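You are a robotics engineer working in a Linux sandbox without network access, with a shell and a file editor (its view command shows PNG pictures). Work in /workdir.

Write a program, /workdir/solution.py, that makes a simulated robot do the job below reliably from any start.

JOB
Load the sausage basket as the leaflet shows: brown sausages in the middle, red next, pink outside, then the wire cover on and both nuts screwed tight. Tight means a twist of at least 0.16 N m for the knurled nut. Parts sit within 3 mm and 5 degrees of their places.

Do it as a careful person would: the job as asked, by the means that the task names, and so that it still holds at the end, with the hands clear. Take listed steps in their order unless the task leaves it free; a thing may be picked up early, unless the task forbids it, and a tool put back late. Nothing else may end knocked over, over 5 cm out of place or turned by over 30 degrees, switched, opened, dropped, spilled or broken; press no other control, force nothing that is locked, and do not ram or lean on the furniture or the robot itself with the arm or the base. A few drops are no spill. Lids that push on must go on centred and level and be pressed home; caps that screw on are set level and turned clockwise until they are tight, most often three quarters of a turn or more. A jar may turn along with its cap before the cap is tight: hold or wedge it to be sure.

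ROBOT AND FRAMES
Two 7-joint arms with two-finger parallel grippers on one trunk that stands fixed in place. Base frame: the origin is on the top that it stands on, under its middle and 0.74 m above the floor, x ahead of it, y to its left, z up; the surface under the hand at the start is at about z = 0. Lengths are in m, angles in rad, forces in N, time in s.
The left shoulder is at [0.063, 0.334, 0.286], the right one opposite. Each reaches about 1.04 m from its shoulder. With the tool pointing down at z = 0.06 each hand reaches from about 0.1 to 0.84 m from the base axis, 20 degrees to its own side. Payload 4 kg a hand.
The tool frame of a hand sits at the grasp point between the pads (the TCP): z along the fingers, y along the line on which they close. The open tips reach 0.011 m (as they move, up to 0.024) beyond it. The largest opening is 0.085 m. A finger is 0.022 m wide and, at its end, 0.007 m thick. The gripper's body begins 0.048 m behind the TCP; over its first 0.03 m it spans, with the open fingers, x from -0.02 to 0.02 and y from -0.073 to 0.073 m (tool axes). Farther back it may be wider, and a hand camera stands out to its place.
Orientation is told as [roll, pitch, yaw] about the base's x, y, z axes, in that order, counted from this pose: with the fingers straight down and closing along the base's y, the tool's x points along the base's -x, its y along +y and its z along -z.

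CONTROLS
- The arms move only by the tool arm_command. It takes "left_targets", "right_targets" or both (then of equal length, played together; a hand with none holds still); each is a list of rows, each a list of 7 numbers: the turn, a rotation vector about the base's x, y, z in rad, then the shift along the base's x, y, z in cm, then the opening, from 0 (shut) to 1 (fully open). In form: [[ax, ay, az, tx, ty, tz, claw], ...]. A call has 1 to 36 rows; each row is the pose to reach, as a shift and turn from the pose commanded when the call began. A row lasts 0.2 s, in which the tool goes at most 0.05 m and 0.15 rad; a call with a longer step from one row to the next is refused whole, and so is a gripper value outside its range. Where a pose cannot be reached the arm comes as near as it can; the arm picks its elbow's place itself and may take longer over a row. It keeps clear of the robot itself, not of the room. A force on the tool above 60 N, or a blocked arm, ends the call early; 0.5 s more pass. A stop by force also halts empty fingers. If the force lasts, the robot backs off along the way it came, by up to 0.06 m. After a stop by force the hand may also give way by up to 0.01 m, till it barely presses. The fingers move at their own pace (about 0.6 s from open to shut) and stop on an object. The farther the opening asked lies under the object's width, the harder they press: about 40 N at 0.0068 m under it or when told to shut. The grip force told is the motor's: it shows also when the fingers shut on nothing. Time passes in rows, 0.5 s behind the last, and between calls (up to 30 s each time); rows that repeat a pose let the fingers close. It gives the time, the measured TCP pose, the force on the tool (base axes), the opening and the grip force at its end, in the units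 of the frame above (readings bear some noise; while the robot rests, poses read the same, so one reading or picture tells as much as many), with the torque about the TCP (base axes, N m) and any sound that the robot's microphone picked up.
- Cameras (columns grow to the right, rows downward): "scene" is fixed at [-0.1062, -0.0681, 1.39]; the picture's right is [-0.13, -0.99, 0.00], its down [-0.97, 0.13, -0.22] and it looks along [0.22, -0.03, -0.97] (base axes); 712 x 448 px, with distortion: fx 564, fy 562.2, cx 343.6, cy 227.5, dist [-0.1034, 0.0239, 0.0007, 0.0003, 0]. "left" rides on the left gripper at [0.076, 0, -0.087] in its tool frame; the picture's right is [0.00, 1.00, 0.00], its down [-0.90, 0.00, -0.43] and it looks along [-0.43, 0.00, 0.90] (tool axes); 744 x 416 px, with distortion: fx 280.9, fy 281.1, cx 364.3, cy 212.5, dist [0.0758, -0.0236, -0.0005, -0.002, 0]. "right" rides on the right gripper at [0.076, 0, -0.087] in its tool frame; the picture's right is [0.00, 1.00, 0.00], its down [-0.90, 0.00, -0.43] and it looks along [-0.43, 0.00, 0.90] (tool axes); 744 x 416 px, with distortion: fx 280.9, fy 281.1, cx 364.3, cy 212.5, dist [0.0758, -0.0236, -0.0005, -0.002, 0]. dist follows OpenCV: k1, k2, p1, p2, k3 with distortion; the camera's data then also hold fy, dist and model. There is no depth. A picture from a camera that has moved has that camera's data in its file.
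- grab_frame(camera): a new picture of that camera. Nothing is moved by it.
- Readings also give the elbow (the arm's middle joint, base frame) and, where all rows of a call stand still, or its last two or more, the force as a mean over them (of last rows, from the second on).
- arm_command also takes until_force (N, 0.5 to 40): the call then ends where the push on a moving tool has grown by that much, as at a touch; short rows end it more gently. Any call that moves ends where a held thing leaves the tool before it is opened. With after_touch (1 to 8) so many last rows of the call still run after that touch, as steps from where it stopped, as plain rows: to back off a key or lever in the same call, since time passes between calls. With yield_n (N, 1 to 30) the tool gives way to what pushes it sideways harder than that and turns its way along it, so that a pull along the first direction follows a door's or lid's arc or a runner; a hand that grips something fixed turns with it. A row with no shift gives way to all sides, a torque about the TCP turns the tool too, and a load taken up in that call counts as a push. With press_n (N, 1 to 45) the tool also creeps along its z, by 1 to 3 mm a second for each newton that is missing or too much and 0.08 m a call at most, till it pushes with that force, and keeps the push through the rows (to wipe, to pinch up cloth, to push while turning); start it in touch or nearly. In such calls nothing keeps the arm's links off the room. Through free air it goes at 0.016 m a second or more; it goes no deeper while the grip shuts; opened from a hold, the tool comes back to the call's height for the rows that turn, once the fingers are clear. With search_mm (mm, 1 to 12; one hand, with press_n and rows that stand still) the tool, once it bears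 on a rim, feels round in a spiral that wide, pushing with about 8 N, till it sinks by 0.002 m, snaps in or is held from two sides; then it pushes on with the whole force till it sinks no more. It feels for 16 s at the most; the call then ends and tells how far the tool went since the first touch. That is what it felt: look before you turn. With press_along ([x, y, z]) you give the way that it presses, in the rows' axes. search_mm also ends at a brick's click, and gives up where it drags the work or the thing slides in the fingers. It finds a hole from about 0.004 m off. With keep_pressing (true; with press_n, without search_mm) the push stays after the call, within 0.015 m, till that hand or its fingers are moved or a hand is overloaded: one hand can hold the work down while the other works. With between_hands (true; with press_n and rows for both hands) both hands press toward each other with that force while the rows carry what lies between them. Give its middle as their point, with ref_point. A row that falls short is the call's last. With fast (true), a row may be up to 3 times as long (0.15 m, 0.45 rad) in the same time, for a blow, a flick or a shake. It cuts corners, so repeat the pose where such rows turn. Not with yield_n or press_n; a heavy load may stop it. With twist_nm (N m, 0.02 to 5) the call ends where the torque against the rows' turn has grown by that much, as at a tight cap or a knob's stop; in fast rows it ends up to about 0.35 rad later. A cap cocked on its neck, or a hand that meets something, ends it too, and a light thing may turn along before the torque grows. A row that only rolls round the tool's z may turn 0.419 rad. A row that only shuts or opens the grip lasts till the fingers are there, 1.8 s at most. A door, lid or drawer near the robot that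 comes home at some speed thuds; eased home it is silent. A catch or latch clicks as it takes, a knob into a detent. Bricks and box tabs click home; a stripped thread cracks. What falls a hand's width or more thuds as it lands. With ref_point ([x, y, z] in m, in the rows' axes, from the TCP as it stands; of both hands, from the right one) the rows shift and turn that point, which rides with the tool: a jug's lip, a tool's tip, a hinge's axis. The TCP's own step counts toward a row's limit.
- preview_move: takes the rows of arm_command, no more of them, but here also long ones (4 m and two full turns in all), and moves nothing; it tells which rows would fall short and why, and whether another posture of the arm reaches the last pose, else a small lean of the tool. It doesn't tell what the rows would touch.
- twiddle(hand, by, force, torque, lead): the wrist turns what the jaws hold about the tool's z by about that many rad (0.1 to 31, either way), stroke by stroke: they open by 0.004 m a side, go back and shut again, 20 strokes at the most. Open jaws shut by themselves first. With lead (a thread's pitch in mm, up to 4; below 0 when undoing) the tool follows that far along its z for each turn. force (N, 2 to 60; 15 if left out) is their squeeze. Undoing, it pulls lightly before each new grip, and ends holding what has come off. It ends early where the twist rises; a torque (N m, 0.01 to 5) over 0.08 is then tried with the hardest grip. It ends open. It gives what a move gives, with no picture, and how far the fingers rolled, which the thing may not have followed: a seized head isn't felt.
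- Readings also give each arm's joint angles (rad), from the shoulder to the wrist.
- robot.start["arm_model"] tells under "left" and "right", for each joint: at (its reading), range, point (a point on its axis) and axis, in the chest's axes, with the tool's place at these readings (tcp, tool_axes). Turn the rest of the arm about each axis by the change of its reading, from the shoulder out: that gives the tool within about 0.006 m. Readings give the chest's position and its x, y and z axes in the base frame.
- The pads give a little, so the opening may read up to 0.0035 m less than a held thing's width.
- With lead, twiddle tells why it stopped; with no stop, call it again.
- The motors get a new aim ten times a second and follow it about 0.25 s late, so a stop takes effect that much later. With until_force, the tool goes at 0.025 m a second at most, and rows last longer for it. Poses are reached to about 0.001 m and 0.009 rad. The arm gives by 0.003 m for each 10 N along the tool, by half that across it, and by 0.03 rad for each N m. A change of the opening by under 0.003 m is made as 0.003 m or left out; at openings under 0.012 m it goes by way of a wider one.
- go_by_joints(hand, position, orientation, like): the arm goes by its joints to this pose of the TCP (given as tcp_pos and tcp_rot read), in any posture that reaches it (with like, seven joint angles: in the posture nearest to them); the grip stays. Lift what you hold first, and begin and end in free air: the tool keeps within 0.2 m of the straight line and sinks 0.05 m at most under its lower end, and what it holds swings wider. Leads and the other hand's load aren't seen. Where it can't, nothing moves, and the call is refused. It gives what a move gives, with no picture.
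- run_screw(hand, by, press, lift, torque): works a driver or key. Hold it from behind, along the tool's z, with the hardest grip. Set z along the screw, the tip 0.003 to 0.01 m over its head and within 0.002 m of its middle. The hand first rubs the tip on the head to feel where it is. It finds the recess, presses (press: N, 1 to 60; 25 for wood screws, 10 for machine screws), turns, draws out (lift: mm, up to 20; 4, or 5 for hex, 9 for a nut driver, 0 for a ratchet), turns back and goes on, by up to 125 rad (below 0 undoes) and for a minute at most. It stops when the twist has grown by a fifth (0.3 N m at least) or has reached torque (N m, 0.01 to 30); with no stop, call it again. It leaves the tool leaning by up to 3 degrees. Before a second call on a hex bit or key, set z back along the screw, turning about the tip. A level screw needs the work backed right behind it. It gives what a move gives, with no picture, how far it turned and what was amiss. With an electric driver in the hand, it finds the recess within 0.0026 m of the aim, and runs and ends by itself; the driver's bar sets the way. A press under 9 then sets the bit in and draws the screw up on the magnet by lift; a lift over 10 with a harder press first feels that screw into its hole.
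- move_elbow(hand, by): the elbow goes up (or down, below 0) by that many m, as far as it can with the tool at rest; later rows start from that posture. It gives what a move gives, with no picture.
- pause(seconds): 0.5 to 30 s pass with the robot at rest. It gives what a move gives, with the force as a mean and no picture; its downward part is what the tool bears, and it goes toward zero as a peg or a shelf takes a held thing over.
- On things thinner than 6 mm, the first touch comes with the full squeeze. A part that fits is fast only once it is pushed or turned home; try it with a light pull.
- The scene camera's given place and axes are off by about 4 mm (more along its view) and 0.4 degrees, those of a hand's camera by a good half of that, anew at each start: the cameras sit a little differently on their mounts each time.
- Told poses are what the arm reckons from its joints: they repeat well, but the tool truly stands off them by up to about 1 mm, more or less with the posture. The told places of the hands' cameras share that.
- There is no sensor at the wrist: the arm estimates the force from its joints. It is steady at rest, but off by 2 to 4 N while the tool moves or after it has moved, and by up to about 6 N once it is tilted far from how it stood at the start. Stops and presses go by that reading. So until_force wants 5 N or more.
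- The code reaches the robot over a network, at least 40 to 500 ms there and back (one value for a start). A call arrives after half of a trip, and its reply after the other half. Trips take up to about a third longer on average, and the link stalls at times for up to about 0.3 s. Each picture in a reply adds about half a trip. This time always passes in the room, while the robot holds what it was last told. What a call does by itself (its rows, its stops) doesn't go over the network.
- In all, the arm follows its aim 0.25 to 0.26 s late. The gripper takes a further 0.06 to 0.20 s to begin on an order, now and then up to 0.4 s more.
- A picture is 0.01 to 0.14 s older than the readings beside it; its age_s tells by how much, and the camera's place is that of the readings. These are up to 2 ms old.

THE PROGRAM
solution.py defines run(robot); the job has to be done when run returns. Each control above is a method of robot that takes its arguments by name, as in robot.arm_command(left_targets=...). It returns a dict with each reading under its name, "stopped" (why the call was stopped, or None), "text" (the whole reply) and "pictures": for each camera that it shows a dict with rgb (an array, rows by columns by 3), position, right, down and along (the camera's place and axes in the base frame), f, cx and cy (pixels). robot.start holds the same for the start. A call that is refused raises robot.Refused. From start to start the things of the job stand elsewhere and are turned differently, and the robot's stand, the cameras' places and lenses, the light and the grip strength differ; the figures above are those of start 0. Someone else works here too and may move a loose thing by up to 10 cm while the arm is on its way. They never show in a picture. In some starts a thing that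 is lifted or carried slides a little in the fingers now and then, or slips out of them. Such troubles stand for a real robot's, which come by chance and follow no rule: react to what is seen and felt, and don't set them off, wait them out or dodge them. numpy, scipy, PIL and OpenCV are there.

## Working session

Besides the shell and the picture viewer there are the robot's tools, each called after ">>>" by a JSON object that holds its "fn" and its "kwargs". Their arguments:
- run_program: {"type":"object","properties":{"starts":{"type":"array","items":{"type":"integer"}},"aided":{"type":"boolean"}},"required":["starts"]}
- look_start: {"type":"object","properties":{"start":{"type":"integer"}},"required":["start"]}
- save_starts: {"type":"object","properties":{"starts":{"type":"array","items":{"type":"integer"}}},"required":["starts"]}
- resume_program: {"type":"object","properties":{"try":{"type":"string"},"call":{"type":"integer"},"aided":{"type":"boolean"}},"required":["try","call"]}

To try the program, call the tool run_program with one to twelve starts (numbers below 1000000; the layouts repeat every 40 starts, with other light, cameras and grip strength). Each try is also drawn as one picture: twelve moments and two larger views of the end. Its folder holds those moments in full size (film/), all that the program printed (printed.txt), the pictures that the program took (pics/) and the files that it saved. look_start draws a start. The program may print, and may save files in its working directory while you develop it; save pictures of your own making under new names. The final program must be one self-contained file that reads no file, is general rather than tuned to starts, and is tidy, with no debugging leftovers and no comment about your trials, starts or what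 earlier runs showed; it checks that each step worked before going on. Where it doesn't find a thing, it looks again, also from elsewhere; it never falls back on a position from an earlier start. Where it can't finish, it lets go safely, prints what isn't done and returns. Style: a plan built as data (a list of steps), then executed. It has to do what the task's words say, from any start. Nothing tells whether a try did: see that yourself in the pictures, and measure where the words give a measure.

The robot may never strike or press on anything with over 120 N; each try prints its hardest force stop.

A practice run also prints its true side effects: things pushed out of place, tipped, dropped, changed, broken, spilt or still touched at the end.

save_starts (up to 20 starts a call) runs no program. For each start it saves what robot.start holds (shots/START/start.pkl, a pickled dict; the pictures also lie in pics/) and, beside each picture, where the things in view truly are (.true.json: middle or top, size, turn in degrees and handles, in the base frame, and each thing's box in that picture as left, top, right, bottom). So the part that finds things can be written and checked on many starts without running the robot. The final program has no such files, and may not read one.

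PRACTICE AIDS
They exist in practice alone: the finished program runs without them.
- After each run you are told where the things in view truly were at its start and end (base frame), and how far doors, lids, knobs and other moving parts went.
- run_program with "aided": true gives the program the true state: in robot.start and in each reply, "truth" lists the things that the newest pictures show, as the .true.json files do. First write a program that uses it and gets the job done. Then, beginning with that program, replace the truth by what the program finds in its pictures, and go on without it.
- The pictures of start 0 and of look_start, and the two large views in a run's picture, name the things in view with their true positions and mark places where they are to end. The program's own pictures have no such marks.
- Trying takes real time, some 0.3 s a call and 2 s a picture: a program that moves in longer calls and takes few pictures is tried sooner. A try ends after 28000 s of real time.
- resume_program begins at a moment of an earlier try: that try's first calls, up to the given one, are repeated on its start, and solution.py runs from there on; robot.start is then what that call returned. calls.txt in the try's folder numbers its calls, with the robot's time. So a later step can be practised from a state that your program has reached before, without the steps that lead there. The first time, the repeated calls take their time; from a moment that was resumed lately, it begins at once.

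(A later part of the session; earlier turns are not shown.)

View /workdir/runs/049_start235/film.png

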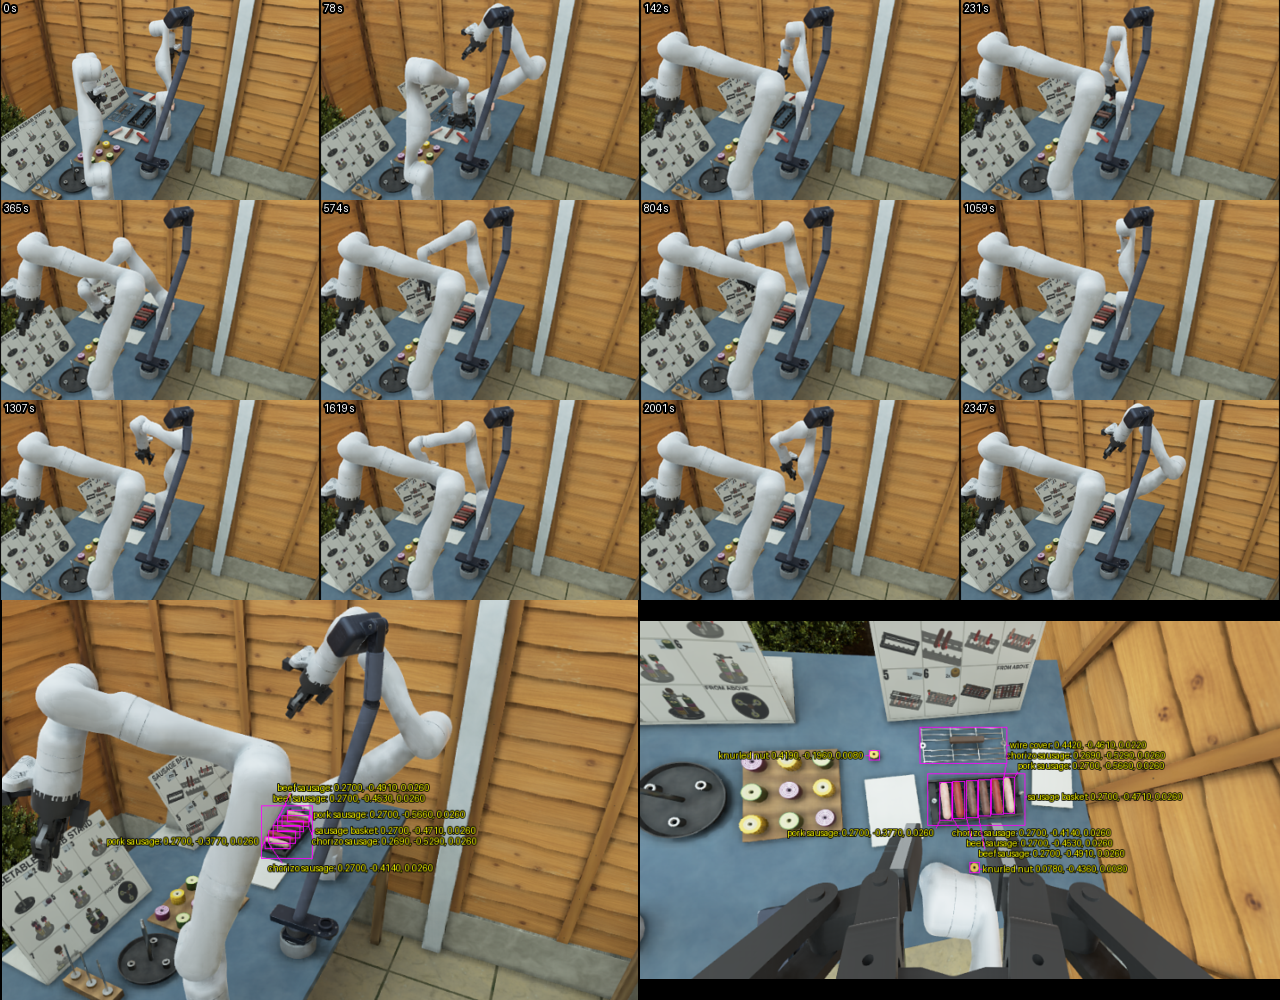

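```bash
cd /workdir; sed -n 900,1380p solution.py
```

```text
        if abs(height - free.frame[2, 3]) > 0.015 or fallen and max(option[0] for option in options) > GOOD:
            continue
        for yaw in np.arange(8 if fallen else 1) * np.pi / 4:
            spread = (1, 1, slack, 0.005, 0.005 + 0.04 * (0 < abs(lean) < 0.5), 1)
            rest = fit(laid(view, free.frame, height, yaw, lean), spread, 0.006 if fallen else 0.003)
            tipped = bool(doubt) and abs(rest.frame[2, 2] - frame[2, 2]) > 0.2
            options.append((merit(rest) - 0.01 - 2 * abs(height - frame[2, 3]) - 0.08 * tipped, rest))
    return max(options, key=lambda option: option[0])[1]


def refit_held(view, looks, frame, blinds):
    """The best match of a thing between the fingers, where it can only slide along the pads and swing."""
    def fit(start, slide, swing):
        spread = np.minimum(looks.spread, (slide, 0.0005, slide, 0.004, swing, 0.004))
        return match(view, looks.outline, looks.material, start, spread, blinds, 4 * slide)

    options = [(fit(frame, 0.0008, 0.004), 0), (fit(frame, 0.002, 0.004), 0.03), (fit(frame, 0.002, 0.15), 0.08)]
    options += [(fit(shifted(frame, -drop * Z), 0.0012, 0.004), 0.05) for drop in (0.004, 0.008, 0.012)]
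    if max(found.agreement for found, _ in options) < FAIR:
        options += [(fit(moved(frame, (x, 0, z, 0, swing, 0)), 0.003, 0.15), 0.15)
                    for x, z, swing in itertools.product((-0.024, -0.008, 0.008, 0.024), (0, -0.01), (0, 0.25, -0.25))]
    return max(options, key=lambda option: option[0].agreement - option[1])[0]


def likely_frames(view, looks, cells, open_to_view, height, most):
    """The frames at which the picture, laid flat over the table's cells, fits a thing's outline best."""
    line = looks.outline(5 * Z)
    line = line[line[:, 0, 2] < 0.04]
    fine = grid(*(np.arange(cells[0, 0, i], cells[-1, -1, i], FINE) for i in (0, 1)), height + np.median(line[:, 0, 2]))
    picture = np.minimum(np.atleast_3d(view.sample(view.materials[looks.material], view.project(fine)))[..., 0], 1)
    picture = cv2.GaussianBlur(picture * cv2.resize(open_to_view.astype(np.float32), picture.shape[::-1]), (0, 0), 0.7)
    half = int((norm(line[:, 0]).max() + looks.sides[1]) / FINE) + 2
    yaws, scores = np.linspace(-np.pi / 2, np.pi / 2, looks.turns, endpoint=False), []
    for yaw in yaws:
        kernel = np.zeros((2 * half + 1,) * 2, np.float32)
        for side, weight in ((-looks.sides[0], 1), (looks.sides[1], -1)):
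            spots = (line[:, 0] + side * unit(line[:, 2] * (1, 1, 0))) @ turn(2, yaw).T
            np.add.at(kernel, tuple(np.rint(spots[:, :2] / FINE).astype(int).T + half), weight / len(line))
        scores.append(cv2.filter2D(picture, -1, kernel, borderType=cv2.BORDER_CONSTANT))
    best, which = np.max(scores, 0), np.argmax(scores, 0)
    least = max(0.12, 0.5 * best.max() * (looks.count == 1))
    peaks = np.argwhere((best == ndimage.maximum_filter(best, 13)) & (best > least))
    peaks = sorted(peaks, key=lambda peak: -best[tuple(peak)])[:most]
    return [lying(*fine[i, j, :2], height, yaws[which[i, j]]) for i, j in peaks]


def sausage_colour(view, frame, blinds):
    """Red shows best on the side toward the camera; pink and brown differ in how light their top is."""
    eye, tones = carry(inverse(frame), view.eye), []
    for part in (1, 1 / 3):
        angles = part * np.arctan2(eye[1], eye[2]) + np.linspace(-0.5, 0.5, 7)
        spots = grid(np.linspace(-0.04, 0.04, 15), SAUSAGE_RADIUS * np.sin(angles), SAUSAGE_RADIUS * np.cos(angles))
        spots = carry(frame, spots[view.sees(carry(frame, spots), blinds)])
        if len(spots) < 50:
            return None
        tones.append(view.sample(view.tones, view.project(spots)))
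    side, top = tones
    if np.percentile(side[:, 0], 65) > 0.47:
        return "red"
    return "pink" if np.percentile(top[:, 2] - top[:, 0], 70) > 0.12 else "brown"


def table_edge(view):
    """Where the table ends on the right, next to the fence."""
    ys = np.arange(-1.2, -0.3, 0.005)
    blue = view.sample(view.materials["table"], view.project(grid(np.arange(-0.05, 0.7, 0.01), ys, 0.0)))
    return ys[ndimage.correlate1d(blue.mean(0), [-1] * 10 + [0] + [1] * 10).argmax()]


class Table:
    """What is known of the table and the things on it."""

    def __init__(self, scene):
        self.edge, self.things = table_edge(scene), []
        self.leaflet = Thing("leaflet", None, doubt=0.02)
        self.cells = grid(np.arange(-0.06, 0.645, CELL), self.edge + np.arange(0, 0.88, CELL), 0.0)
        self.bare = np.zeros(self.cells.shape[:2], bool)
        self.interest = np.zeros(self.bare.shape)     # how much each cell is worth a look
        self.middle = np.array([0.25, self.edge + 0.36, 0])
        self.wonder(self.middle, 0.4)

    @property
    def basket(self):
        return next((thing for thing in self.things if thing.kind == "basket"), None)

    def of(self, kind):
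        return [thing for thing in self.things if thing.kind == kind and not thing.lost]

    def missing(self):
        return [kind for kind in ("basket", "cover", *SAUSAGES, "nut") if len(self.of(kind)) < LOOKS[kind].count]

    def tall(self):
        return tall_things(self.edge, self.leaflet.frame)

    def solids(self, but=None):
        return [solid for thing in self.things if thing is not but for solid in thing.solids()]

    def blinds(self, thing, but=()):
        """What the things hide of one of them."""
        others = [other for other in self.things if other not in (thing, *but) and not other.lost]
        handle = thing.blinds()[:1] if thing.kind == "cover" else []
        return [solid for other in others for solid in other.blinds()] + handle

    def in_basket(self, thing):
        if thing.kind == "basket" or not self.basket:
            return False
        return (abs(carry(inverse(self.basket.frame), thing.place)) < (0.14, 0.05, 0.07)).all()

    def riders(self):
        """The things in and on the basket."""
        return [thing for thing in self.things if self.in_basket(thing) and not thing.held]

    def pinned(self):
        """The things that are held in the basket by others."""
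        riders = self.riders()
        covered, screwed_on = any(thing.kind == "cover" for thing in riders), any(thing.turned for thing in riders)
        return [thing for thing in riders if covered and thing.kind in SAUSAGES or screwed_on and thing.kind == "cover"]

    def wonder(self, place, radius):
        """Makes the cells round a place, and less so all others, worth a look."""
        near = ramp(norm((self.cells - place)[..., :2]), radius + 0.05, radius)
        self.interest = np.maximum(self.interest, 0.03 + near)

    def lose(self, thing):
        """Forgets where a thing is; the basket is kept, for what lies in it."""
        thing.lost = True
        self.wonder(thing.place, 0.12)
        self.things = [other for other in self.things if not other.lost or other.kind == "basket"]

    def update(self, view, blinds, inspection=False):
        """Takes in a picture of a hand's camera: follows the known things, and seeks the missing ones.

        What is placed already goes with the basket, and is only judged anew at an inspection.
        """
        open_to_view = self.chart(view, blinds, 0.62)
        blinds = blinds + self.tall()
        for thing in self.things:
            thing.seen = False
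        for kinds in (("basket",), ("cover",), (*SAUSAGES, "nut")):
            for thing in [thing for kind in kinds for thing in self.of(kind)]:
                if not (thing.held or thing.placed and not inspection or thing in self.pinned()
                        or thing in self.riders() and self.basket.lost):
                    self.follow(view, thing, blinds)
            for kind in kinds:
                self.seek(view, kind, open_to_view, blinds)
        self.interest[open_to_view & (norm(self.cells - view.eye) < 0.5) & ~view.dazzled(self.cells)] *= 0.1

    def overlook(self, scene, blinds):
        """Seeks leaflet and sausages in the scene camera's picture; for the latter it is lined up with the basket."""
        self.seek_leaflet(scene, blinds)
        blinds = blinds + self.tall()
        for basket in self.of("basket"):
            found = refit(scene, LOOKS["basket"], basket.frame, blinds + self.blinds(basket))
            if found.agreement > FAIR and found.share > 0.3:
                scene.frame = shifted(scene.frame, basket.place - found.frame[:3, 3])
        for kind in SAUSAGES:
            self.seek(scene, kind, scene.sees(self.cells + 0.015 * Z, blinds), blinds)

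    def seek_leaflet(self, scene, blinds):
        if self.leaflet.frame is None:
            self.chart(scene, blinds, 2.0)

    def chart(self, view, blinds, farthest):
        """Finds the leaflet and notes where the table is bare; gives the cells that are open to view."""
        near = (norm(self.cells - view.eye) < farthest) & (unit(view.eye - self.cells)[..., 2] > 0.45)
        open_to_view, leaflet = near & view.sees(self.cells + 0.015 * Z, blinds), self.leaflet
        starts = [leaflet.frame] if leaflet.frame is not None else [
            start for start in likely_frames(view, LEAFLET, self.cells, open_to_view, 0.0, 12)
            if start[0, 0] > 0.9 and start[0, 3] > 0.38 and start[1, 3] < self.edge + 0.65]
        matches = [refit(view, LEAFLET, start, blinds) for start in starts]
        for found in sorted(matches, key=lambda found: -found.agreement):
            if found.agreement > LEAFLET.proof and found.share > LEAFLET.share and found.doubt < leaflet.doubt:
                leaflet.frame, leaflet.doubt = found.frame, found.doubt
                break
        open_to_view &= view.sees(self.cells + 0.015 * Z, self.tall())
        clear = open_to_view & view.sees(self.cells, blinds + self.solids(), 0.005)
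        self.bare[clear] = view.sample(view.materials["table"], view.project(self.cells))[clear] > 0.4
        return open_to_view

    def follow(self, view, thing, blinds):
        """Corrects a known thing's frame, or gives it up if it is plainly not there."""
        looks, blinds = LOOKS[thing.kind], blinds + self.blinds(thing)
        found = refit(view, looks, thing.frame, blinds, thing.doubt, self.in_basket(thing))
        thing.dazzled = view.dazzled(circle(thing.place, 0.022)[:, 0], looks.material).mean() > 0.15
        steepness, shift = unit(view.eye - thing.place)[2], norm(found.frame[:3, 3] - thing.place)
        plain = found.share > 0.6 * looks.share and found.doubt < 0.004 and steepness > 0.4
        if found.agreement > FAIR and found.share > 0.1 and shift < 0.003 + 2 * thing.doubt * plain \
                or found.agreement > looks.proof and plain:
            thing.seen = found.doubt < 0.004
            ahead = unit(thing.place - view.eye) @ view.frame[:3, 2] > 0.85
            if found.doubt < (2 if ahead else 0.7) * max(thing.doubt, 0.001) or shift > 3 * found.doubt:
                self.settle(thing, found)
            elif thing is self.basket and any(other.held for other in self.things):
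                self.settle(thing, replace(found, doubt=thing.doubt))   # for aiming, even a part of it counts
            if thing.kind in SAUSAGES and plain and not thing.placed and steepness > 0.6:
                thing.colours += (sausage_colour(view, thing.frame, blinds),)
                thing.kind = max((thing.kind, *SAUSAGES), key=thing.colours.count)
        elif plain and (found.agreement < POOR or shift > 0.003 + 2 * thing.doubt):
            if not (thing.turned or thing.dazzled):
                self.lose(thing)

    def settle(self, thing, found):
        """Gives a thing a new frame; what lies in the basket goes along with it."""
        for rider in self.riders() if thing is self.basket else ():
            rider.frame = found.frame @ inverse(thing.frame) @ rider.frame
        thing.frame, thing.doubt, thing.seen, thing.lost = found.frame, found.doubt, True, False

    def seek(self, view, kind, open_to_view, blinds):
        """Adds the things of a kind that the picture shows and that are not yet known."""
        looks = LOOKS[kind]
        for height in looks.planes:
            if kind not in self.missing() or not open_to_view.any() or height > looks.planes[0] and not self.riders():
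                return
            for start in likely_frames(view, looks, self.cells, open_to_view, height, 5 * looks.count ** 2):
                if (kind in self.missing() and not self.taken(view, kind, start)
                        and (height == looks.planes[0] or norm(start[:3, 3] - self.basket.place) < 0.16)):
                    self.admit(view, Thing(kind, start), blinds)

    def taken(self, view, kind, frame):
        """Whether what shows at a frame is a thing that is known already."""
        others = [solid for thing in self.things if thing.kind != "basket" for solid in thing.blinds()[:1]]
        return LOOKS[kind].count > 1 and struck(view.eye, frame[None, :3, 3], others, beyond=0.06)[0]

    def admit(self, view, thing, blinds):
        """Takes a thing for real if its outline and its colour are borne out."""
        looks, old = LOOKS[thing.kind], self.basket if thing.kind == "basket" else None
        riders = self.riders() if old else []
        if old and abs(wrap(heading(thing.frame) - heading(old.frame))) > np.pi / 2:
            thing.frame = thing.frame @ lying(0, 0, 0, np.pi)
        blinds = blinds + self.blinds(thing, riders)
        for rider in riders:
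            blinds += Thing(rider.kind, thing.frame @ inverse(old.frame) @ rider.frame).blinds()
        found = refit(view, looks, thing.frame, blinds, None, self.in_basket(thing))
        if found.agreement > POOR:
            found = refit(view, looks, laid(view, found.frame, thing.place[2]), blinds, None, self.in_basket(thing))
        if (found.agreement < looks.proof or found.share < looks.share * (0.6 if riders else 1)
                or found.doubt > 0.005 * max(view.eye[2], 1) or self.taken(view, thing.kind, found.frame)
                or thing.kind in SAUSAGES and sausage_colour(view, found.frame, blinds) != thing.kind):
            return
        self.settle(old or thing, found)
        self.things += [] if old else [thing]
        if thing.kind == "nut" and self.in_basket(thing):
            on_stud = norm(abs(carry(inverse(self.basket.frame), thing.place)[:2]) - (STUD_X, 0)) < 0.004
            thing.turned = START_TURN if on_stud else None
        for other in self.of("brown") if thing.kind == "cover" else ():
            if not other.held and other not in self.riders() and distance(other.place, thing.solids()[1:]) < 0.02:
                self.lose(other)    # that was the cover's wooden handle

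    def free_spots(self, thing, lie):
        """Goals on bare table with room round them, the nearest to the basket first."""
        random, room = np.random.default_rng(0), ndimage.distance_transform_edt(np.pad(self.bare, 1))[1:-1, 1:-1] * CELL
        balls = np.array(GRIPS[thing.kind].outline, float)[:, :3]
        solids, spots = self.solids(thing) + TRUNK + self.tall(), []
        for cell in random.permutation(self.cells[room > 0.03])[:1500]:
            frame = lying(*cell[:2], lie[0], random.uniform(0, 2 * np.pi), lie[1])
            points = carry(frame, np.vstack([balls, balls * (1, 0, 1)]))
            under = ndimage.map_coordinates(room, ((points - self.cells[0, 0]) / CELL).T[:2], order=1)
            if under.min() > 0.03 and cell[1] < self.edge + 0.7 and distance(points, solids).min() > 0.03:
                spots.append(Goal(frame))
        return sorted(spots, key=lambda spot: norm(spot.frame[:3, 3] - self.basket.place - 0.1 * X))[:200:5]


# ---------------------------------------------------------------- moving

STRIDES = (0.9,) * 6 + (1.4,)       # how far each joint turns in one joint move


def change(start, end):
    """The rotation vector and the shift from one pose to another, in the base's axes."""
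    return Rotation.from_matrix(end[:3, :3] @ start[:3, :3].T).as_rotvec(), end[:3, 3] - start[:3, 3]


class Body:
    """The robot's controls, in terms of poses."""

    def __init__(self, robot):
        self.robot, self.reply = robot, robot.start
        self.aims = {hand: self.tool(hand) for hand in HANDS}     # the poses last commanded
        self.asked = dict.fromkeys(HANDS, FULL_OPENING)
        self.random = np.random.default_rng(0)

    def joints(self, hand):
        return np.array(self.reply[hand + "_joint angles"])

    def tool(self, hand):
        axes = Rotation.from_euler("xyz", self.reply[hand + "_tcp_rot"]).as_matrix() @ DOWN
        return pose(self.reply[hand + "_tcp_pos"], axes)

    def opening(self, hand):
        return self.reply[hand + "_opening"]

    def upward_force(self, hand):
        return self.reply[hand + "_ft_force"][2]

    def blinds(self):
        return TRUNK_BLINDS + [solid for hand in HANDS for solid in ARMS[hand].solids(self.joints(hand))]

    def call(self, control, **arguments):
        """Runs a control and tells why it was stopped, if it was."""
        try:
            self.reply = getattr(self.robot, control)(**arguments)
        except self.robot.Refused as refusal:
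            raise Trouble(f"{control} was refused: {refusal}") from None
        return self.reply["stopped"]

    def travel(self, hand, goal, space):
        """Goes to a posture by short joint moves along a clear route."""
        arm, here = ARMS[hand], self.joints(hand)
        for via in space.route(here, goal, self.random):
            for joints in np.linspace(here, via, int(max(abs(via - here) / STRIDES)) + 2)[1:]:
                tool = arm.tool(joints)
                stop = self.call("go_by_joints", hand=hand, position=tool[:3, 3].tolist(), like=joints.tolist(),
                                 orientation=Rotation.from_matrix(tool[:3, :3] @ DOWN).as_euler("xyz").tolist())
                self.aims[hand] = self.tool(hand) if stop else tool
                if stop or norm(arm.balls(self.joints(hand))[0] - arm.balls(joints)[0]).max() > 0.03:
                    raise Trouble(stop or "the arm came to another posture")
            here = via

    def follow(self, hand, tools, opening=None, **options):
        """Sets the fingers, then goes through the poses, one a row; tells why it was stopped, if it was."""
        here = self.aims[hand]
        if opening not in (None, self.asked[hand]):
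            self.asked[hand], tools = opening, [here, *tools]
        if not tools:
            return None
        rows = [np.r_[spin, 100 * shift, self.asked[hand] / FULL_OPENING].tolist()
                for spin, shift in (change(here, tool) for tool in tools)]
        stop = self.call("arm_command", **{hand + "_targets": rows}, **options)
        self.aims[hand] = self.tool(hand) if stop else tools[-1]
        return stop

    def line(self, hand, tool, step):
        """Poses from the one last commanded to the tool pose, at most a step apart."""
        here = self.aims[hand]
        spin, shift = change(here, tool)
        count = int(max(norm(shift) / step, norm(spin) / 0.1)) + 1
        return [pose(here[:3, 3] + shift * f, Rotation.from_rotvec(spin * f).as_matrix() @ here[:3, :3])
                for f in np.linspace(0, 1, count + 1)[1:]]

    def move(self, hand, tool, step=0.02):
        """Goes straight through free air, and corrects if the pose reads wrong."""
        for within in (0.0012, 0.0018, 0.003):
            stop = self.follow(hand, self.line(hand, tool, step) + [tool])
            if stop:
                raise Trouble(stop)
            if norm(self.tool(hand)[:3, 3] - tool[:3, 3]) < within:
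                return
            self.aims[hand] = self.tool(hand)
        raise Trouble("the hand did not come to its pose")

    def lower(self, hand, tool, force):
        """Goes slowly down to the pose or to a touch; tells how far above the pose the hand is.

        The force reading wavers, so a stop far above the pose is only believed the second time.
        """
        for _ in range(2):
            stop = self.follow(hand, self.line(hand, tool, 0.003), until_force=force)
            short = self.tool(hand)[2, 3] - tool[2, 3]
            if stop:
                self.aims[hand] = shifted(tool, short * Z)
            if not stop or short < 0.0035:
                break
        return short

    def fingers(self, hand, opening):
        self.follow(hand, [], opening)


# ---------------------------------------------------------------- the job

SWEEPS = (3.0, 2.0, 1.4, 1.0, 0.6)      # strokes at a nut, as far as the room allows
RUN_DOWN, MOST_TURN = 6.2 * 2 * np.pi, 8 * 2 * np.pi
TIGHT_TWIST = 0.2
NUDGES = 0.0011 * np.array([(0, 0, 0), (1, 0, 0), (-1, 0, 0), (0, 1, 0), (0, -1, 0), (2, 0, 0), (-2, 0, 0)])
LEEWAYS = (0.0013, 0.0018, 0.002)       # how far from its seat a thing may seem, in the mean of one, two or more looks
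STATIONS = ((0.38, HANDS), (0.38, HANDS), (None, ()), (0.3, ["left"]), (None, ()), (0.3, ["right"]), (None, ()),
            (0.38, HANDS), (0.22, HANDS))
MOST_TRIES = 30


@dataclass
class Hold:
    hand: str
    thing: Thing
    in_hand: np.ndarray     # the thing's frame in the tool frame
    origin: Goal            # where it was taken from


class Job:
    def __init__(self, robot):
        self.robot, self.body, self.hold = robot, Body(robot), None
        self.mounts, self.random = dict.fromkeys(HANDS), np.random.default_rng(0)
        self.step, self.tries, self.done = None, Counter(), False
        self.tried = []     # the tool poses aimed at since a thing last went into its seat
        scene = View(robot.start["pictures"]["scene"])
        self.table = Table(scene)
        self.rests = rest_postures(self.table.edge)
        for hand in HANDS:
            self.look(hand, robot.start)
        self.table.seek_leaflet(scene, self.body.blinds())

    # ---- looking

    def look(self, hand, reply=None, inspection=False):
        """Takes in a picture of a hand's camera: where the things are, and how the held one sits in the fingers."""
        body, hold = self.body, self.hold
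        picture = (reply or self.robot.grab_frame(camera=hand))["pictures"][hand]
        tool, opening = body.tool(hand), body.opening(hand)
        if self.mounts[hand] is None and not hold:
            self.mounts[hand] = true_mount(picture, tool, opening)
        view = View(picture, None if self.mounts[hand] is None else tool @ self.mounts[hand])
        blinds = own_blinds(hand, body.joints(hand), tool, opening, body.joints(other_hand(hand)))
        if hold:
            handle = Thing("cover", tool @ hold.in_hand).blinds()[:1] if hold.thing.kind == "cover" else []
            found = refit_held(view, LOOKS[hold.thing.kind], tool @ hold.in_hand, blinds + handle)
            if found.agreement > POOR:
                hold.in_hand = inverse(tool) @ found.frame
            hold.thing.frame = tool @ hold.in_hand
        self.table.update(view, blinds, inspection)

    def vantage(self, points, weights, height, hands=HANDS):
        """Takes a hand to where its camera, about that high, shows the most of some weighted points."""
        body, hold, picture = self.body, self.hold, self.robot.start["pictures"]["left"]
        weights, views, ways = weights / weights.sum(), [], []
        lens = inverse(Body(self.robot).tool("left")) @ Camera(picture).frame

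        def gain(tool, blinds):
            camera = Camera(picture, tool @ lens)
            near = norm(points - camera.eye) < 1.3 * height
            return weights @ (near & camera.sees(points, blinds + self.table.tall(), 0.01))

        for aim in self.random.choice(points, 300, p=weights):
            axes = turn(2, self.random.uniform(0, 2 * np.pi)) @ turn(1, self.random.uniform(-0.2, 0.6)) @ DOWN
            sight = axes @ unit(Z - 0.2 * X)
            tool = pose(aim + sight * height / sight[2] - axes @ lens[:3, 3], axes)
            views.append((gain(tool, TRUNK + [box(tool, (-0.011, -0.06, -0.08), (0.011, 0.06, 0.015))]), tool))
        views.sort(key=lambda view: -view[0])
        for (seen, tool), hand in itertools.product(views, [hold.hand] if hold else hands):
            if sum(way[1] == hand for way in ways) < 8 and seen > max([way[0] for way in ways] + [0]):
                space = self.space(hand, body.opening(hand), self.load(hand))
                found = min(space.hand_gap(tool), tool[2, 3] - 0.1) > 0.035 and space.posture([tool])
                if found and found[0] < 1.5:
                    rest = self.rests[other_hand(hand)]
                    effort = norm(found[1] - body.joints(hand)) + norm(rest - body.joints(other_hand(hand)))
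                    seen = min(seen, gain(tool, own_blinds(hand, found[1], tool, body.opening(hand), rest)))
                    ways.append((seen - 0.05 * found[0] - 0.02 * effort, hand, found[1]))
        if not ways:
            raise Trouble("no place to look from")
        _, hand, joints = max(ways, key=lambda way: way[0])
        self.travel(hand, joints)
        return hand

    def survey(self, kinds):
        """Looks from one station after another till all things of these kinds are found."""
        table = self.table
        for station in STATIONS:
            if set(kinds) & set(table.missing()):
                attempt(self.look_from, *station)
        if set(kinds) & set(table.missing()):
            table.wonder(table.middle, 0.4)
            raise Trouble("not found: " + ", ".join(table.missing()))

    def look_from(self, height, hands):
        """Looks with one of the hands at what is least known of the table; without hands, with the scene camera."""
        table, body = self.table, self.body
        if hands:
            cells = table.cells[::2, ::2].reshape(-1, 3) + 0.015 * Z
            weights = table.interest[::2, ::2].ravel() * (distance(cells, table.tall() + TRUNK) > 0.015)
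            self.look(self.vantage(cells, weights + 1e-9, height, hands))
        elif set(table.missing()) & set(SAUSAGES) or table.leaflet.frame is None:
            table.overlook(View(self.robot.grab_frame(camera="scene")["pictures"]["scene"]), body.blinds())

    def inspect(self, plan):
        """Looks at the basket from above, and notes what lies in its seat."""
        top = grid(np.linspace(-0.14, 0.14, 9), np.linspace(-0.06, 0.06, 5), 0.03).reshape(-1, 3)
        points = carry(self.table.basket.frame, top)
        self.look(self.vantage(points, np.ones(len(points)), 0.29), inspection=True)
        for step in plan if self.table.basket.seen else ():
            for thing in [thing for thing in self.table.of(step.kind) if thing.seen and step.check is sits]:
                seats = [goal for goal in self.seats(step) if lies_at(thing, goal)]
                offsets = tuple((thing.place - goal.frame[:3, 3])[:2] for goal in seats)
```

```bash
cd /workdir; ls runs/049_start235; ls runs/049_start235/pics | head -30; ls runs/049_start235/pics | wc -l; head -40 runs/049_start235/calls.txt | cut -c1-160; cat tmp/sheet232.py tmp/pics.py
```

```text
calls.txt
film
film.png
pics
printed.txt
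solution.py
000_left.json
000_left.png
000_right.json
000_right.png
000_scene.json
000_scene.png
007_right.json
007_right.png
013_right.json
013_right.png
014_scene.json
014_scene.png
022_left.json
022_left.png
024_scene.json
024_scene.png
032_right.json
032_right.png
033_scene.json
033_scene.png
035_right.json
035_right.png
038_right.json
038_right.png
040_right.json
040_right.png
044_right.json
044_right.png
046_right.json
046_right.png
422
1 34.0 s go_by_joints
2 38.2 s go_by_joints
3 40.6 s go_by_joints
4 43.1 s go_by_joints
5 43.2 s grab_frame
6 50.9 s go_by_joints
7 54.0 s go_by_joints
8 56.6 s go_by_joints
9 56.7 s grab_frame
10 61.3 s grab_frame
11 67.3 s go_by_joints
12 70.5 s go_by_joints
13 73.0 s go_by_joints
14 75.5 s go_by_joints
15 77.9 s go_by_joints
16 78.0 s grab_frame
17 82.7 s grab_frame
18 88.3 s go_by_joints
19 90.7 s go_by_joints
20 93.1 s go_by_joints
21 95.5 s go_by_joints
22 97.9 s go_by_joints
23 98.1 s grab_frame
24 103.1 s grab_frame
25 107.1 s go_by_joints
26 107.2 s grab_frame
27 112.4 s go_by_joints
28 112.5 s grab_frame
29 116.5 s go_by_joints
30 116.5 s grab_frame
31 122.0 s arm_command
32 124.5 s go_by_joints
33 124.6 s grab_frame
34 127.5 s arm_command
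35 127.6 s grab_frame
36 129.7 s arm_command
37 132.3 s arm_command
38 133.4 s arm_command
39 134.8 s arm_command
40 136.4 s arm_command
import cv2,numpy as np,sys
run=sys.argv[1]; ims=[]
for n in sys.argv[2:]:
    im=cv2.imread(f'{run}/pics/{n}.png'); im=cv2.resize(im,(620,347),interpolation=cv2.INTER_AREA); cv2.putText(im,n,(4,18),0,0.6,(0,0,255),2); ims.append(im)
if len(ims)%2: ims.append(ims[0]*0)
cv2.imwrite('/workdir/tmp/sheet.png',np.vstack([np.hstack(ims[i:i+2]) for i in range(0,len(ims),2)]))
exec(open('/workdir/tools/lib.py').read())
ims=[]
for spec in sys.argv[1:]:
    run,I=spec.split(':'); I=list(map(int,I.split(',')))
    for r in recs(run):
        if r['i'] in I: im=cv2.resize(r['picture']['rgb'],(558,312),interpolation=cv2.INTER_AREA); cv2.putText(im,f"{r['i']}{r['camera'][0]}",(2,16),0,0.6,(255,0,0),2); ims.append(im)
sheet(ims,2)
```

```bash
cd /workdir; sed -n 1380,1841p solution.py
```

```text
                offsets = tuple((thing.place - goal.frame[:3, 3])[:2] for goal in seats)
                thing.offsets = offsets and thing.offsets + offsets
                leeway = LEEWAYS[:len(thing.offsets)]
                thing.placed = bool(offsets) and (thing.placed or norm(np.mean(thing.offsets, 0)) < leeway[-1])

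    # ---- moving

    def load(self, hand):
        hold = self.hold
        return GRIPS[hold.thing.kind].load(hold.in_hand) if hold and hold.hand == hand else ()

    def space(self, hand, opening, load=()):
        """The room for planning a hand's work, with the other arm at rest."""
        return Space(hand, self.table.tall(), self.rests[other_hand(hand)], opening, load)

    def travel(self, hand, joints):
        """Takes one hand to a posture, after the other has gone to rest."""
        body = self.body
        for who, goal in ((other_hand(hand), self.rests[other_hand(hand)]), (hand, joints)):
            if abs(body.joints(who) - goal).max() > (0.02 if who == hand else 0.15):
                space = Space(who, self.table.tall(), body.joints(other_hand(who)), body.opening(who), self.load(who))
                body.travel(who, goal, space)
        if self.hold:
            self.check_hold()

    def rise(self):
        """Brings both hands up from among the things."""
        body = self.body
        for hand in HANDS:
            if body.tool(hand)[2, 3] < 0.115:
                near = shifted(body.tool(hand), 0.025 * Z)
                back = max(0.125 - near[2, 3], 0) / near[2, 2] * near[:3, 2]
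                body.follow(hand, body.line(hand, near, 0.01))
                body.follow(hand, body.line(hand, shifted(near, back), 0.02))

    # ---- choosing

    def toll(self, tool, need_of_view=1):
        """What a tool pose costs for its tilt, and for each time that it was tried in vain."""
        return tilt_cost(tool, need_of_view) + sum(not apart(tool, old) for old in self.tried)

    def way_to_take(self, hand, things, grip, tool, bound, sweep=0.0):
        fallen, fingers = things[0].fallen, hand_balls(grip.ready)
        fingers[:, :3] = carry(tool, fingers[:, :3])
        variants = variants_of(grip.yaws, grip.rolls, fingers, grip.floor)
        if grip.rough and fallen:
            variants = [(cost, pose(axes=things[0].frame[:3, :3].T) @ variant) for cost, variant in variants]
        shutting = [hand_balls(opening) for opening in np.arange(grip.ready, grip.release, -0.012)[1:]]
        if grip.rough and things[0].kind in SAUSAGES:      # the sausage needs room to turn
            shutting += [balls - (0, 0, 0, 0.004) for balls in grip.load(inverse(tool))]
        targets = [(thing, thing.frame, swollen(self.table.solids(thing), 0.004 * thing.hemmed)) for thing in things]
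        return easiest_reach(self.space(hand, grip.ready, shutting), targets, tool, variants, self.body.joints(hand),
                             lambda tool: self.toll(tool, 3 if fallen else 1), bound, sweep)

    def way_to_put(self, hand, thing, goals, tool, bound=np.inf):
        grip, small, on_basket = GRIPS[thing.kind], self.table.solids(thing), bool(goals[0].base)
        return easiest_reach(self.space(hand, grip.release), [(goal, goal.frame, small) for goal in goals], tool,
                             variants_of(grip.yaws, grip.rolls[:3 if on_basket else 1]), self.body.joints(hand),
                             self.toll, bound, START_TURN if thing.kind == "nut" and on_basket else 0.0)

    def transfer(self, things, goals, bound=np.inf, grip=None):
        """The easiest hand and way to take one of the things so that it can be put at one of the goals."""
        grip, best = grip or GRIPS[things[0].kind], None
        lean = leaning(things[0].frame) if things[0].fallen and not grip.rough else 0
        pitches = dict.fromkeys(pitch + side * lean for pitch in PITCHES for side in (1, -1))
        for shift, pitch, hand in itertools.product(grip.shifts, pitches, HANDS):
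            cost, tool = 30 * abs(shift), grip.tool(pitch, shift)
            take = self.way_to_take(hand, things, grip, tool, bound - cost)
            put = take and self.way_to_put(hand, things[0], goals, tool, bound - cost - take.cost)
            if put:
                best, bound = (hand, take), cost + take.cost + put.cost
        return best

    def way_to_work(self, thing, grip, sweeps=(0.0,), skews=(0.0,)):
        """The easiest hand and way to work at a thing where it lies, with the most room to turn."""
        bound, best = np.inf, None
        for sweep, skew, shift, pitch, hand in itertools.product(sweeps, skews, grip.shifts, PITCHES, HANDS):
            cost = abs(skew) + 30 * abs(shift) + 0.75 * abs(pitch) + (sweep and 2 / sweep)
            tool = lying(shift, 0, 0, skew) @ grip.tool(pitch)
            reach = self.way_to_take(hand, [thing], grip, tool, bound - cost, sweep)
            if reach:
                bound, best = cost + reach.cost, (hand, reach)
        if not best:
            raise self.out_of_reach(thing)
        return best

    def out_of_reach(self, thing):
        """A loose thing that no hand gets at may be a false sighting, so it is sought anew."""
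        if not thing.turned:
            self.table.lose(thing)
        return Trouble(f"no hand gets at the {thing.kind}")

    # ---- handling

    def come_to(self, hand, reach):
        """Brings the open fingers down round a thing, looking twice on the way; gives the approach."""
        thing, kind, body = reach.target, reach.target.kind, self.body
        planned = reach.tool_at(thing.frame)
        self.tried.append(planned)
        body.fingers(hand, reach.opening)
        self.travel(hand, reach.joints)
        for afar in (True, False):
            self.look(hand)
            if afar and not (thing.seen or thing.turned or thing.dazzled):
                self.table.lose(thing)
            tools = approach(reach.tool_at(thing.frame))
            if thing.lost or thing.kind != kind or apart(tools[2], planned):
                raise Trouble(f"the {kind} is not where it was")
            body.move(hand, tools[1])
        short = body.lower(hand, tools[2], 8)
        if short > 0.005:
            thing.hemmed = not thing.turned
            if not (thing.seen or thing.turned):
                self.table.lose(thing)
            raise Trouble(f"something is in the fingers' way at the {kind}")
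        if short > 0.0011:      # the tips may bear on a board, which they would drag along as they shut
            body.follow(hand, [shifted(tools[2], (short + 0.001) * Z)])
        return tools

    def take(self, hand, reach):
        thing, body = reach.target, self.body
        tools = self.come_to(hand, reach)
        body.fingers(hand, GRIPS[thing.kind].squeeze)
        in_hand = inverse(body.tool(hand)) @ thing.frame @ pose(axes=reach.variant[:3, :3])
        in_hand[1, 3] = 0
        self.hold = Hold(hand, thing, in_hand, Goal(thing.frame))
        thing.held, thing.placed, thing.hemmed, thing.offsets = True, False, False, ()
        self.check_hold(np.inf if thing.fallen else 0.002)
        body.move(hand, tools[1], step=0.01)
        body.move(hand, tools[0])

    def check_hold(self, leeway=np.inf):
        """The fingers must be stopped by something, and within the leeway of the held thing's width."""
        hold, grip = self.hold, GRIPS[self.hold.thing.kind]
        opening = self.body.opening(hold.hand)
        if opening < max(grip.squeeze + 0.0008, 0.005) or abs(opening - grip.width) > leeway:
            self.table.lose(self.unhand())
            self.body.fingers(hold.hand, grip.ready)
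            raise Trouble(f"the {hold.thing.kind} is not in the fingers")

    def unhand(self):
        """Notes that the held thing stays where the hand has it."""
        thing, frame = self.hold.thing, self.body.tool(self.hold.hand) @ self.hold.in_hand
        thing.frame = lying(*frame[:3, 3], heading(frame), np.round(leaning(frame) / (np.pi / 2)) * np.pi / 2)
        thing.doubt, thing.held, self.hold = 0.003, False, None
        return thing

    def bring(self, goals):
        """Carries the held thing to just above the easiest of the goals; gives its Reach, or None if there is none."""
        hold, body = self.hold, self.body
        for _ in range(3):
            reach = self.way_to_put(hold.hand, hold.thing, goals, inverse(hold.in_hand))
            if not reach:
                return None
            planned = reach.tool_at(reach.target.frame)
            self.travel(hold.hand, reach.joints)
            if not apart(self.aim(reach), planned):
                self.tried.append(planned)
                body.move(hold.hand, approach(reach.tool_at(reach.target.frame))[1])
                return reach
        raise Trouble("the goal keeps changing")

    def aim(self, reach):
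        """Looks, and gives the tool pose that puts the held thing at its goal."""
        self.check_hold()
        base, known = reach.target.base, list(self.table.things)
        self.look(self.hold.hand)
        if base.lost if base else known != self.table.things:
            raise Trouble("things at the goal are not where they were")
        reach.tool = inverse(self.hold.in_hand)
        return reach.tool_at(reach.target.frame)

    def let_go(self):
        hand = self.hold.hand
        self.withdraw(hand, GRIPS[self.unhand().kind])

    def withdraw(self, hand, grip):
        body = self.body
        body.fingers(hand, grip.release)
        tools = approach(body.aims[hand])
        body.move(hand, tools[1], step=0.01)
        body.fingers(hand, grip.ready)
        body.move(hand, tools[0])

    def spots_for(self, thing):
        """Free spots for each way in which a thing may be laid down, the most upright first."""
        lies = NUT_LIES[:3] if thing.kind == "nut" else LOOKS[thing.kind].rests[:1]
        return filter(None, (self.table.free_spots(thing, lie) for lie in lies))

    def set_down(self, spots=None):
        """Puts the held thing on a free spot of the table or, if there is none, back where it was."""
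        hand, thing = self.hold.hand, self.hold.thing
        if not spots:
            attempt(self.survey, LOOKS)
            if not self.hold:
                raise Trouble(f"the {thing.kind} is gone from the fingers")
        choices = [spots] if spots else [*self.spots_for(thing), [self.hold.origin]]
        reach = next(filter(None, map(self.bring, choices)), None)
        if not reach:
            raise Trouble(f"no free spot for the {thing.kind}")
        self.body.lower(hand, shifted(reach.tool_at(reach.target.frame), -0.002 * Z), 6)
        self.let_go()
        self.look(hand)

    def fit(self, reach):
        """Lowers the held thing into its seat, aiming anew until it goes home."""
        hold, body = self.hold, self.body
        for nudge in NUDGES:
            tool = shifted(self.aim(reach), (reach.target.frame @ reach.variant)[:3, :3] @ nudge)
            if apart(approach(tool)[1], body.tool(hold.hand)):
                raise Trouble("the goal has changed")
            body.move(hold.hand, shifted(tool, 0.02 * Z))
            short = body.lower(hold.hand, shifted(tool, -0.002 * Z), 6) - 0.002
            self.check_hold()
            if short < 0.004 and (hold.thing.kind != "nut" or self.start_thread()):
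                return True
            body.move(hold.hand, approach(tool)[1], step=0.005)
        return False

    def start_thread(self):
        """Turns the nut a little on the stud, and tries with a light pull whether the thread has caught."""
        hand, body = self.hold.hand, self.body
        start, force = body.aims[hand], body.upward_force(hand)
        centre = (start @ self.hold.in_hand)[:3, 3]
        end = screwed(start, centre, START_TURN)
        body.follow(hand, stroke(shifted(start, -0.001 * Z), centre, 0, START_TURN))
        body.follow(hand, body.line(hand, shifted(end, 0.004 * Z), 0.002))
        pulls = force - body.upward_force(hand), STIFFNESS * (body.aims[hand] - body.tool(hand))[2, 3]
        if np.mean(pulls) > 4.5:
            self.hold.thing.turned = START_TURN
            body.follow(hand, [end])
            return True
        body.follow(hand, stroke(shifted(start, 0.004 * Z), centre, START_TURN, 0))
        return False

    # ---- the steps

    def seats(self, step):
        return [Goal(seat, self.table.basket) for seat in step.seats]

    def open_seats(self, step):
        return [goal for goal in self.seats(step) if not any(step.check(t, goal) for t in self.table.of(step.kind))]

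    def loose(self, step):
        things = [t for t in self.table.of(step.kind) if not any(step.check(t, goal) for goal in self.seats(step))]
        if not things:
            raise Trouble(f"no {step.kind} is left to see to")
        return things

    def put_on(self, step):
        """Fills one of the step's open seats; what lies astray in the basket or has fallen over is seen to first."""
        table, goals = self.table, self.open_seats(step)
        strays = [thing for thing in table.riders() if not (thing.placed or thing.turned or thing in table.pinned())]
        if self.hold and (self.hold.thing.kind != step.kind or strays):
            return self.set_down()
        if not self.hold:
            awkward = [thing for thing in self.loose(step) if thing.fallen or thing.hemmed]
            things = (strays + awkward)[:1] or self.loose(step)
            if things[0].hemmed and things[0].kind in SAUSAGES:
                return self.roll_clear(things[0])
            goals = goals if things[0].kind == step.kind else []
            way = goals and not things[0].fallen and self.transfer(things, goals)
            if not way:
                return self.relay(things, goals)
            self.take(*way)
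        reach = self.bring(goals)
        if reach and self.fit(reach):
            self.tried = []
            self.let_go()
        else:
            self.set_down()

    def relay(self, things, goals):
        """Moves a thing to a free spot, as upright as one grip allows; best to one within reach of the goals."""
        kind = things[0].kind
        attempt(self.survey, LOOKS)
        grips = [GRIPS[kind], *ROUGH_GRIPS.get(kind, ())]
        for bound, grip, spots in itertools.product((5, np.inf), grips, self.spots_for(things[0])):
            way = self.transfer(things, spots, bound, grip)
            if not way:
                continue
            for spot in spots if goals else ():
                onward = self.transfer([Thing(kind, spot.frame)], goals, 3)
                better = onward and self.transfer(things, [spot], bound, grip)
                if better:
                    way, spots = better, [spot]
                    break
            self.take(*way)
            return self.set_down(spots)
        if kind not in SAUSAGES:
            raise self.out_of_reach(things[0])
        self.roll_clear(things[0])

    def roll_clear(self, sausage):
        """Rolls a sausage under the tips of the shut fingers toward its freer side."""
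        body, solids = self.body, self.table.solids(sausage) + self.table.tall() + TRUNK
        sausage.hemmed = False
        hand, reach = self.way_to_work(sausage, TIPS_OVER_SAUSAGE, skews=np.radians([0, 45, -45, 90]))
        body.lower(hand, shifted(self.come_to(hand, reach)[2], -0.015 * Z), 5)
        start = shifted(body.aims[hand], -0.002 * Z)
        spine = carry(sausage.frame, np.outer(np.linspace(-SAUSAGE_HALF, SAUSAGE_HALF, 5), X))
        way = max(np.outer((0.025, -0.025), sausage.frame[:3, 1]), key=lambda way: distance(spine + way, solids).min())
        body.follow(hand, [start])
        body.follow(hand, body.line(hand, shifted(start, way), 0.004))
        sausage.frame, sausage.doubt = shifted(sausage.frame, way / 2), 0.01
        self.withdraw(hand, TIPS_OVER_SAUSAGE)

    def tighten(self, step):
        """Screws one of the nuts tight."""
        nut, grip = self.loose(step)[0], GRIPS["nut"]
        hand, reach = self.way_to_work(nut, grip, SWEEPS)
        start = self.come_to(hand, reach)[2]
        try:
            self.screw_down(hand, nut, start, reach.sweep)
        finally:
            self.withdraw(hand, grip)

    def screw_down(self, hand, nut, start, sweep):
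        """Runs the nut down, feels twice in a row for the twist, and ends with a stroke in which the fingers slip."""
        body, grip, angle, stops = self.body, GRIPS["nut"], 0.0, 0
        space = self.space(hand, grip.release)
        while not nut.tight:
            if angle:
                body.follow(hand, stroke(start, nut.place, angle, 0), grip.release)
            body.fingers(hand, grip.squeeze)
            if abs(body.opening(hand) - grip.width) > 0.002:
                self.table.lose(nut)
                raise Trouble("the nut is not on its stud")
            if nut.turned > MOST_TURN or space.link_gap(body.joints(hand)) < 0.005:
                raise Trouble("the nut did not come tight")
            running, feeling = nut.turned < RUN_DOWN, nut.turned >= RUN_DOWN and stops < 2
            angle = min(sweep, max(RUN_DOWN - nut.turned, 0.5) if running else 1.0)
            stop = body.follow(hand, stroke(start, nut.place, 0, angle), **{"twist_nm": TIGHT_TWIST} if feeling else {})
            if stop and not feeling:
                raise Trouble(stop)
            if stop:
                angle = wrap(heading(start) - heading(body.tool(hand)))
            if running:
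                sunk = -NUT_LEAD * angle / (2 * np.pi) * Z
                start, nut.frame = shifted(start, sunk), shifted(nut.frame, sunk)
            nut.turned, nut.tight, stops = nut.turned + max(angle, 0.1), stops == 2, stops + 1 if stop else 0

    # ---- the whole

    def next_step(self, plan):
        """The first step that is not done, or None. What seems to lie askew in the basket is looked at again."""
        self.survey(["basket"])
        for _ in () if self.hold else LEEWAYS:
            self.survey([step.kind for step in self.undone(plan)[:1]])
            self.inspect(plan)
            if self.table.basket.seen and all(thing.placed or thing.turned for thing in self.table.riders()):
                break
        steps = self.undone(plan)[:1]
        self.survey(["basket"] + [step.kind for step in steps if not self.hold])
        return steps[0] if steps else None

    def advance(self, plan):
        """Makes one try at the first step that is not done."""
        self.step = self.next_step(plan)
        self.done = self.step is None
        if self.step:
            self.step.action(self, self.step)

    def undone(self, plan):
        return [step for step in plan if not self.table.of("basket") or self.open_seats(step)]

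    def recover(self):
        """After a trouble: keeps what is well held, lets go of all else, and brings the hands up."""
        if self.hold and self.hold.thing.turned:
            attempt(self.let_go)
        if self.hold:
            attempt(self.check_hold)
        for hand in () if self.hold else HANDS:
            self.body.fingers(hand, max(self.body.asked[hand], GRIPS["nut"].release))
        self.rise()

    def finish(self):
        """Lays down what is still held, and takes both arms to rest."""
        for _ in range(3):
            if self.hold and not attempt(self.set_down):
                self.recover()
        for hand in HANDS:
            self.travel(hand, self.rests[hand])


def own_blinds(hand, joints, tool, opening, other_joints):
    """What the robot itself hides from a hand's camera."""
    arms = ARMS[hand].solids(joints)[:2] + ARMS[other_hand(hand)].solids(other_joints)
    return finger_blinds(tool, opening) + TRUNK_BLINDS + arms


def stroke(tool, centre, first, last):
    """The poses of a clockwise turn about a nut, between two angles."""
    return [screwed(tool, centre, a) for a in np.linspace(first, last, int(abs(last - first) / 0.135) + 2)[1:]]


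def apart(a, b):
    """Whether two poses differ so much that a way planned for one does not serve for the other."""
    return norm(a[:3, 3] - b[:3, 3]) > 0.018 or abs(a[:3, :3] - b[:3, :3]).max() > 0.25


def lies_at(thing, goal):
    off = inverse(goal.frame) @ thing.frame
    return norm(off[:2, 3]) < 0.004 and abs(off[2, 3]) < 0.004 and norm(off[1:3, 0]) < 0.07


def sits(thing, goal):
    return thing.placed and lies_at(thing, goal)


def is_started(nut, goal):
    return nut.turned is not None and norm((nut.place - goal.frame[:3, 3])[:2]) < 0.02


def is_tight(nut, goal):
    return is_started(nut, goal) and nut.tight


@dataclass(eq=False)
class Step:
    name: str
    kind: str
    seats: list     # frames on the basket
    action: object
    check: object


def slots(x):
    return [lying(side * x, 0, SLOT_Z, np.pi / 2) for side in (1, -1)]


STUDS = [lying(side * STUD_X, 0, STARTED_NUT_Z, 0) for side in (1, -1)]
PLAN = [
    Step("brown sausages in the middle", "brown", slots(0.019), Job.put_on, sits),
    Step("red sausages next to them", "red", slots(0.057), Job.put_on, sits),
    Step("pink sausages outside", "pink", slots(0.095), Job.put_on, sits),
    Step("wire cover on the studs", "cover", [lying(0, 0, STUD_SHOULDER, 0)], Job.put_on, sits),
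    Step("nuts started on the studs", "nut", STUDS, Job.put_on, is_started),
    Step("nuts screwed tight", "nut", STUDS, Job.tighten, is_tight),
]


def attempt(action, *arguments):
    """Tells whether the action went through without a trouble."""
    try:
        action(*arguments)
    except Trouble as trouble:
        print(trouble)
        return False
    return True


def run(robot):
    job = Job(robot)
    attempt(job.survey, LOOKS)
    while not job.done and job.tries[job.step] < MOST_TRIES:
        if not attempt(job.advance, PLAN):
            attempt(job.recover)
        job.tries[job.step] += 1
    attempt(job.finish)
    for step in job.undone(PLAN):
        print("Not done:", step.name)
```

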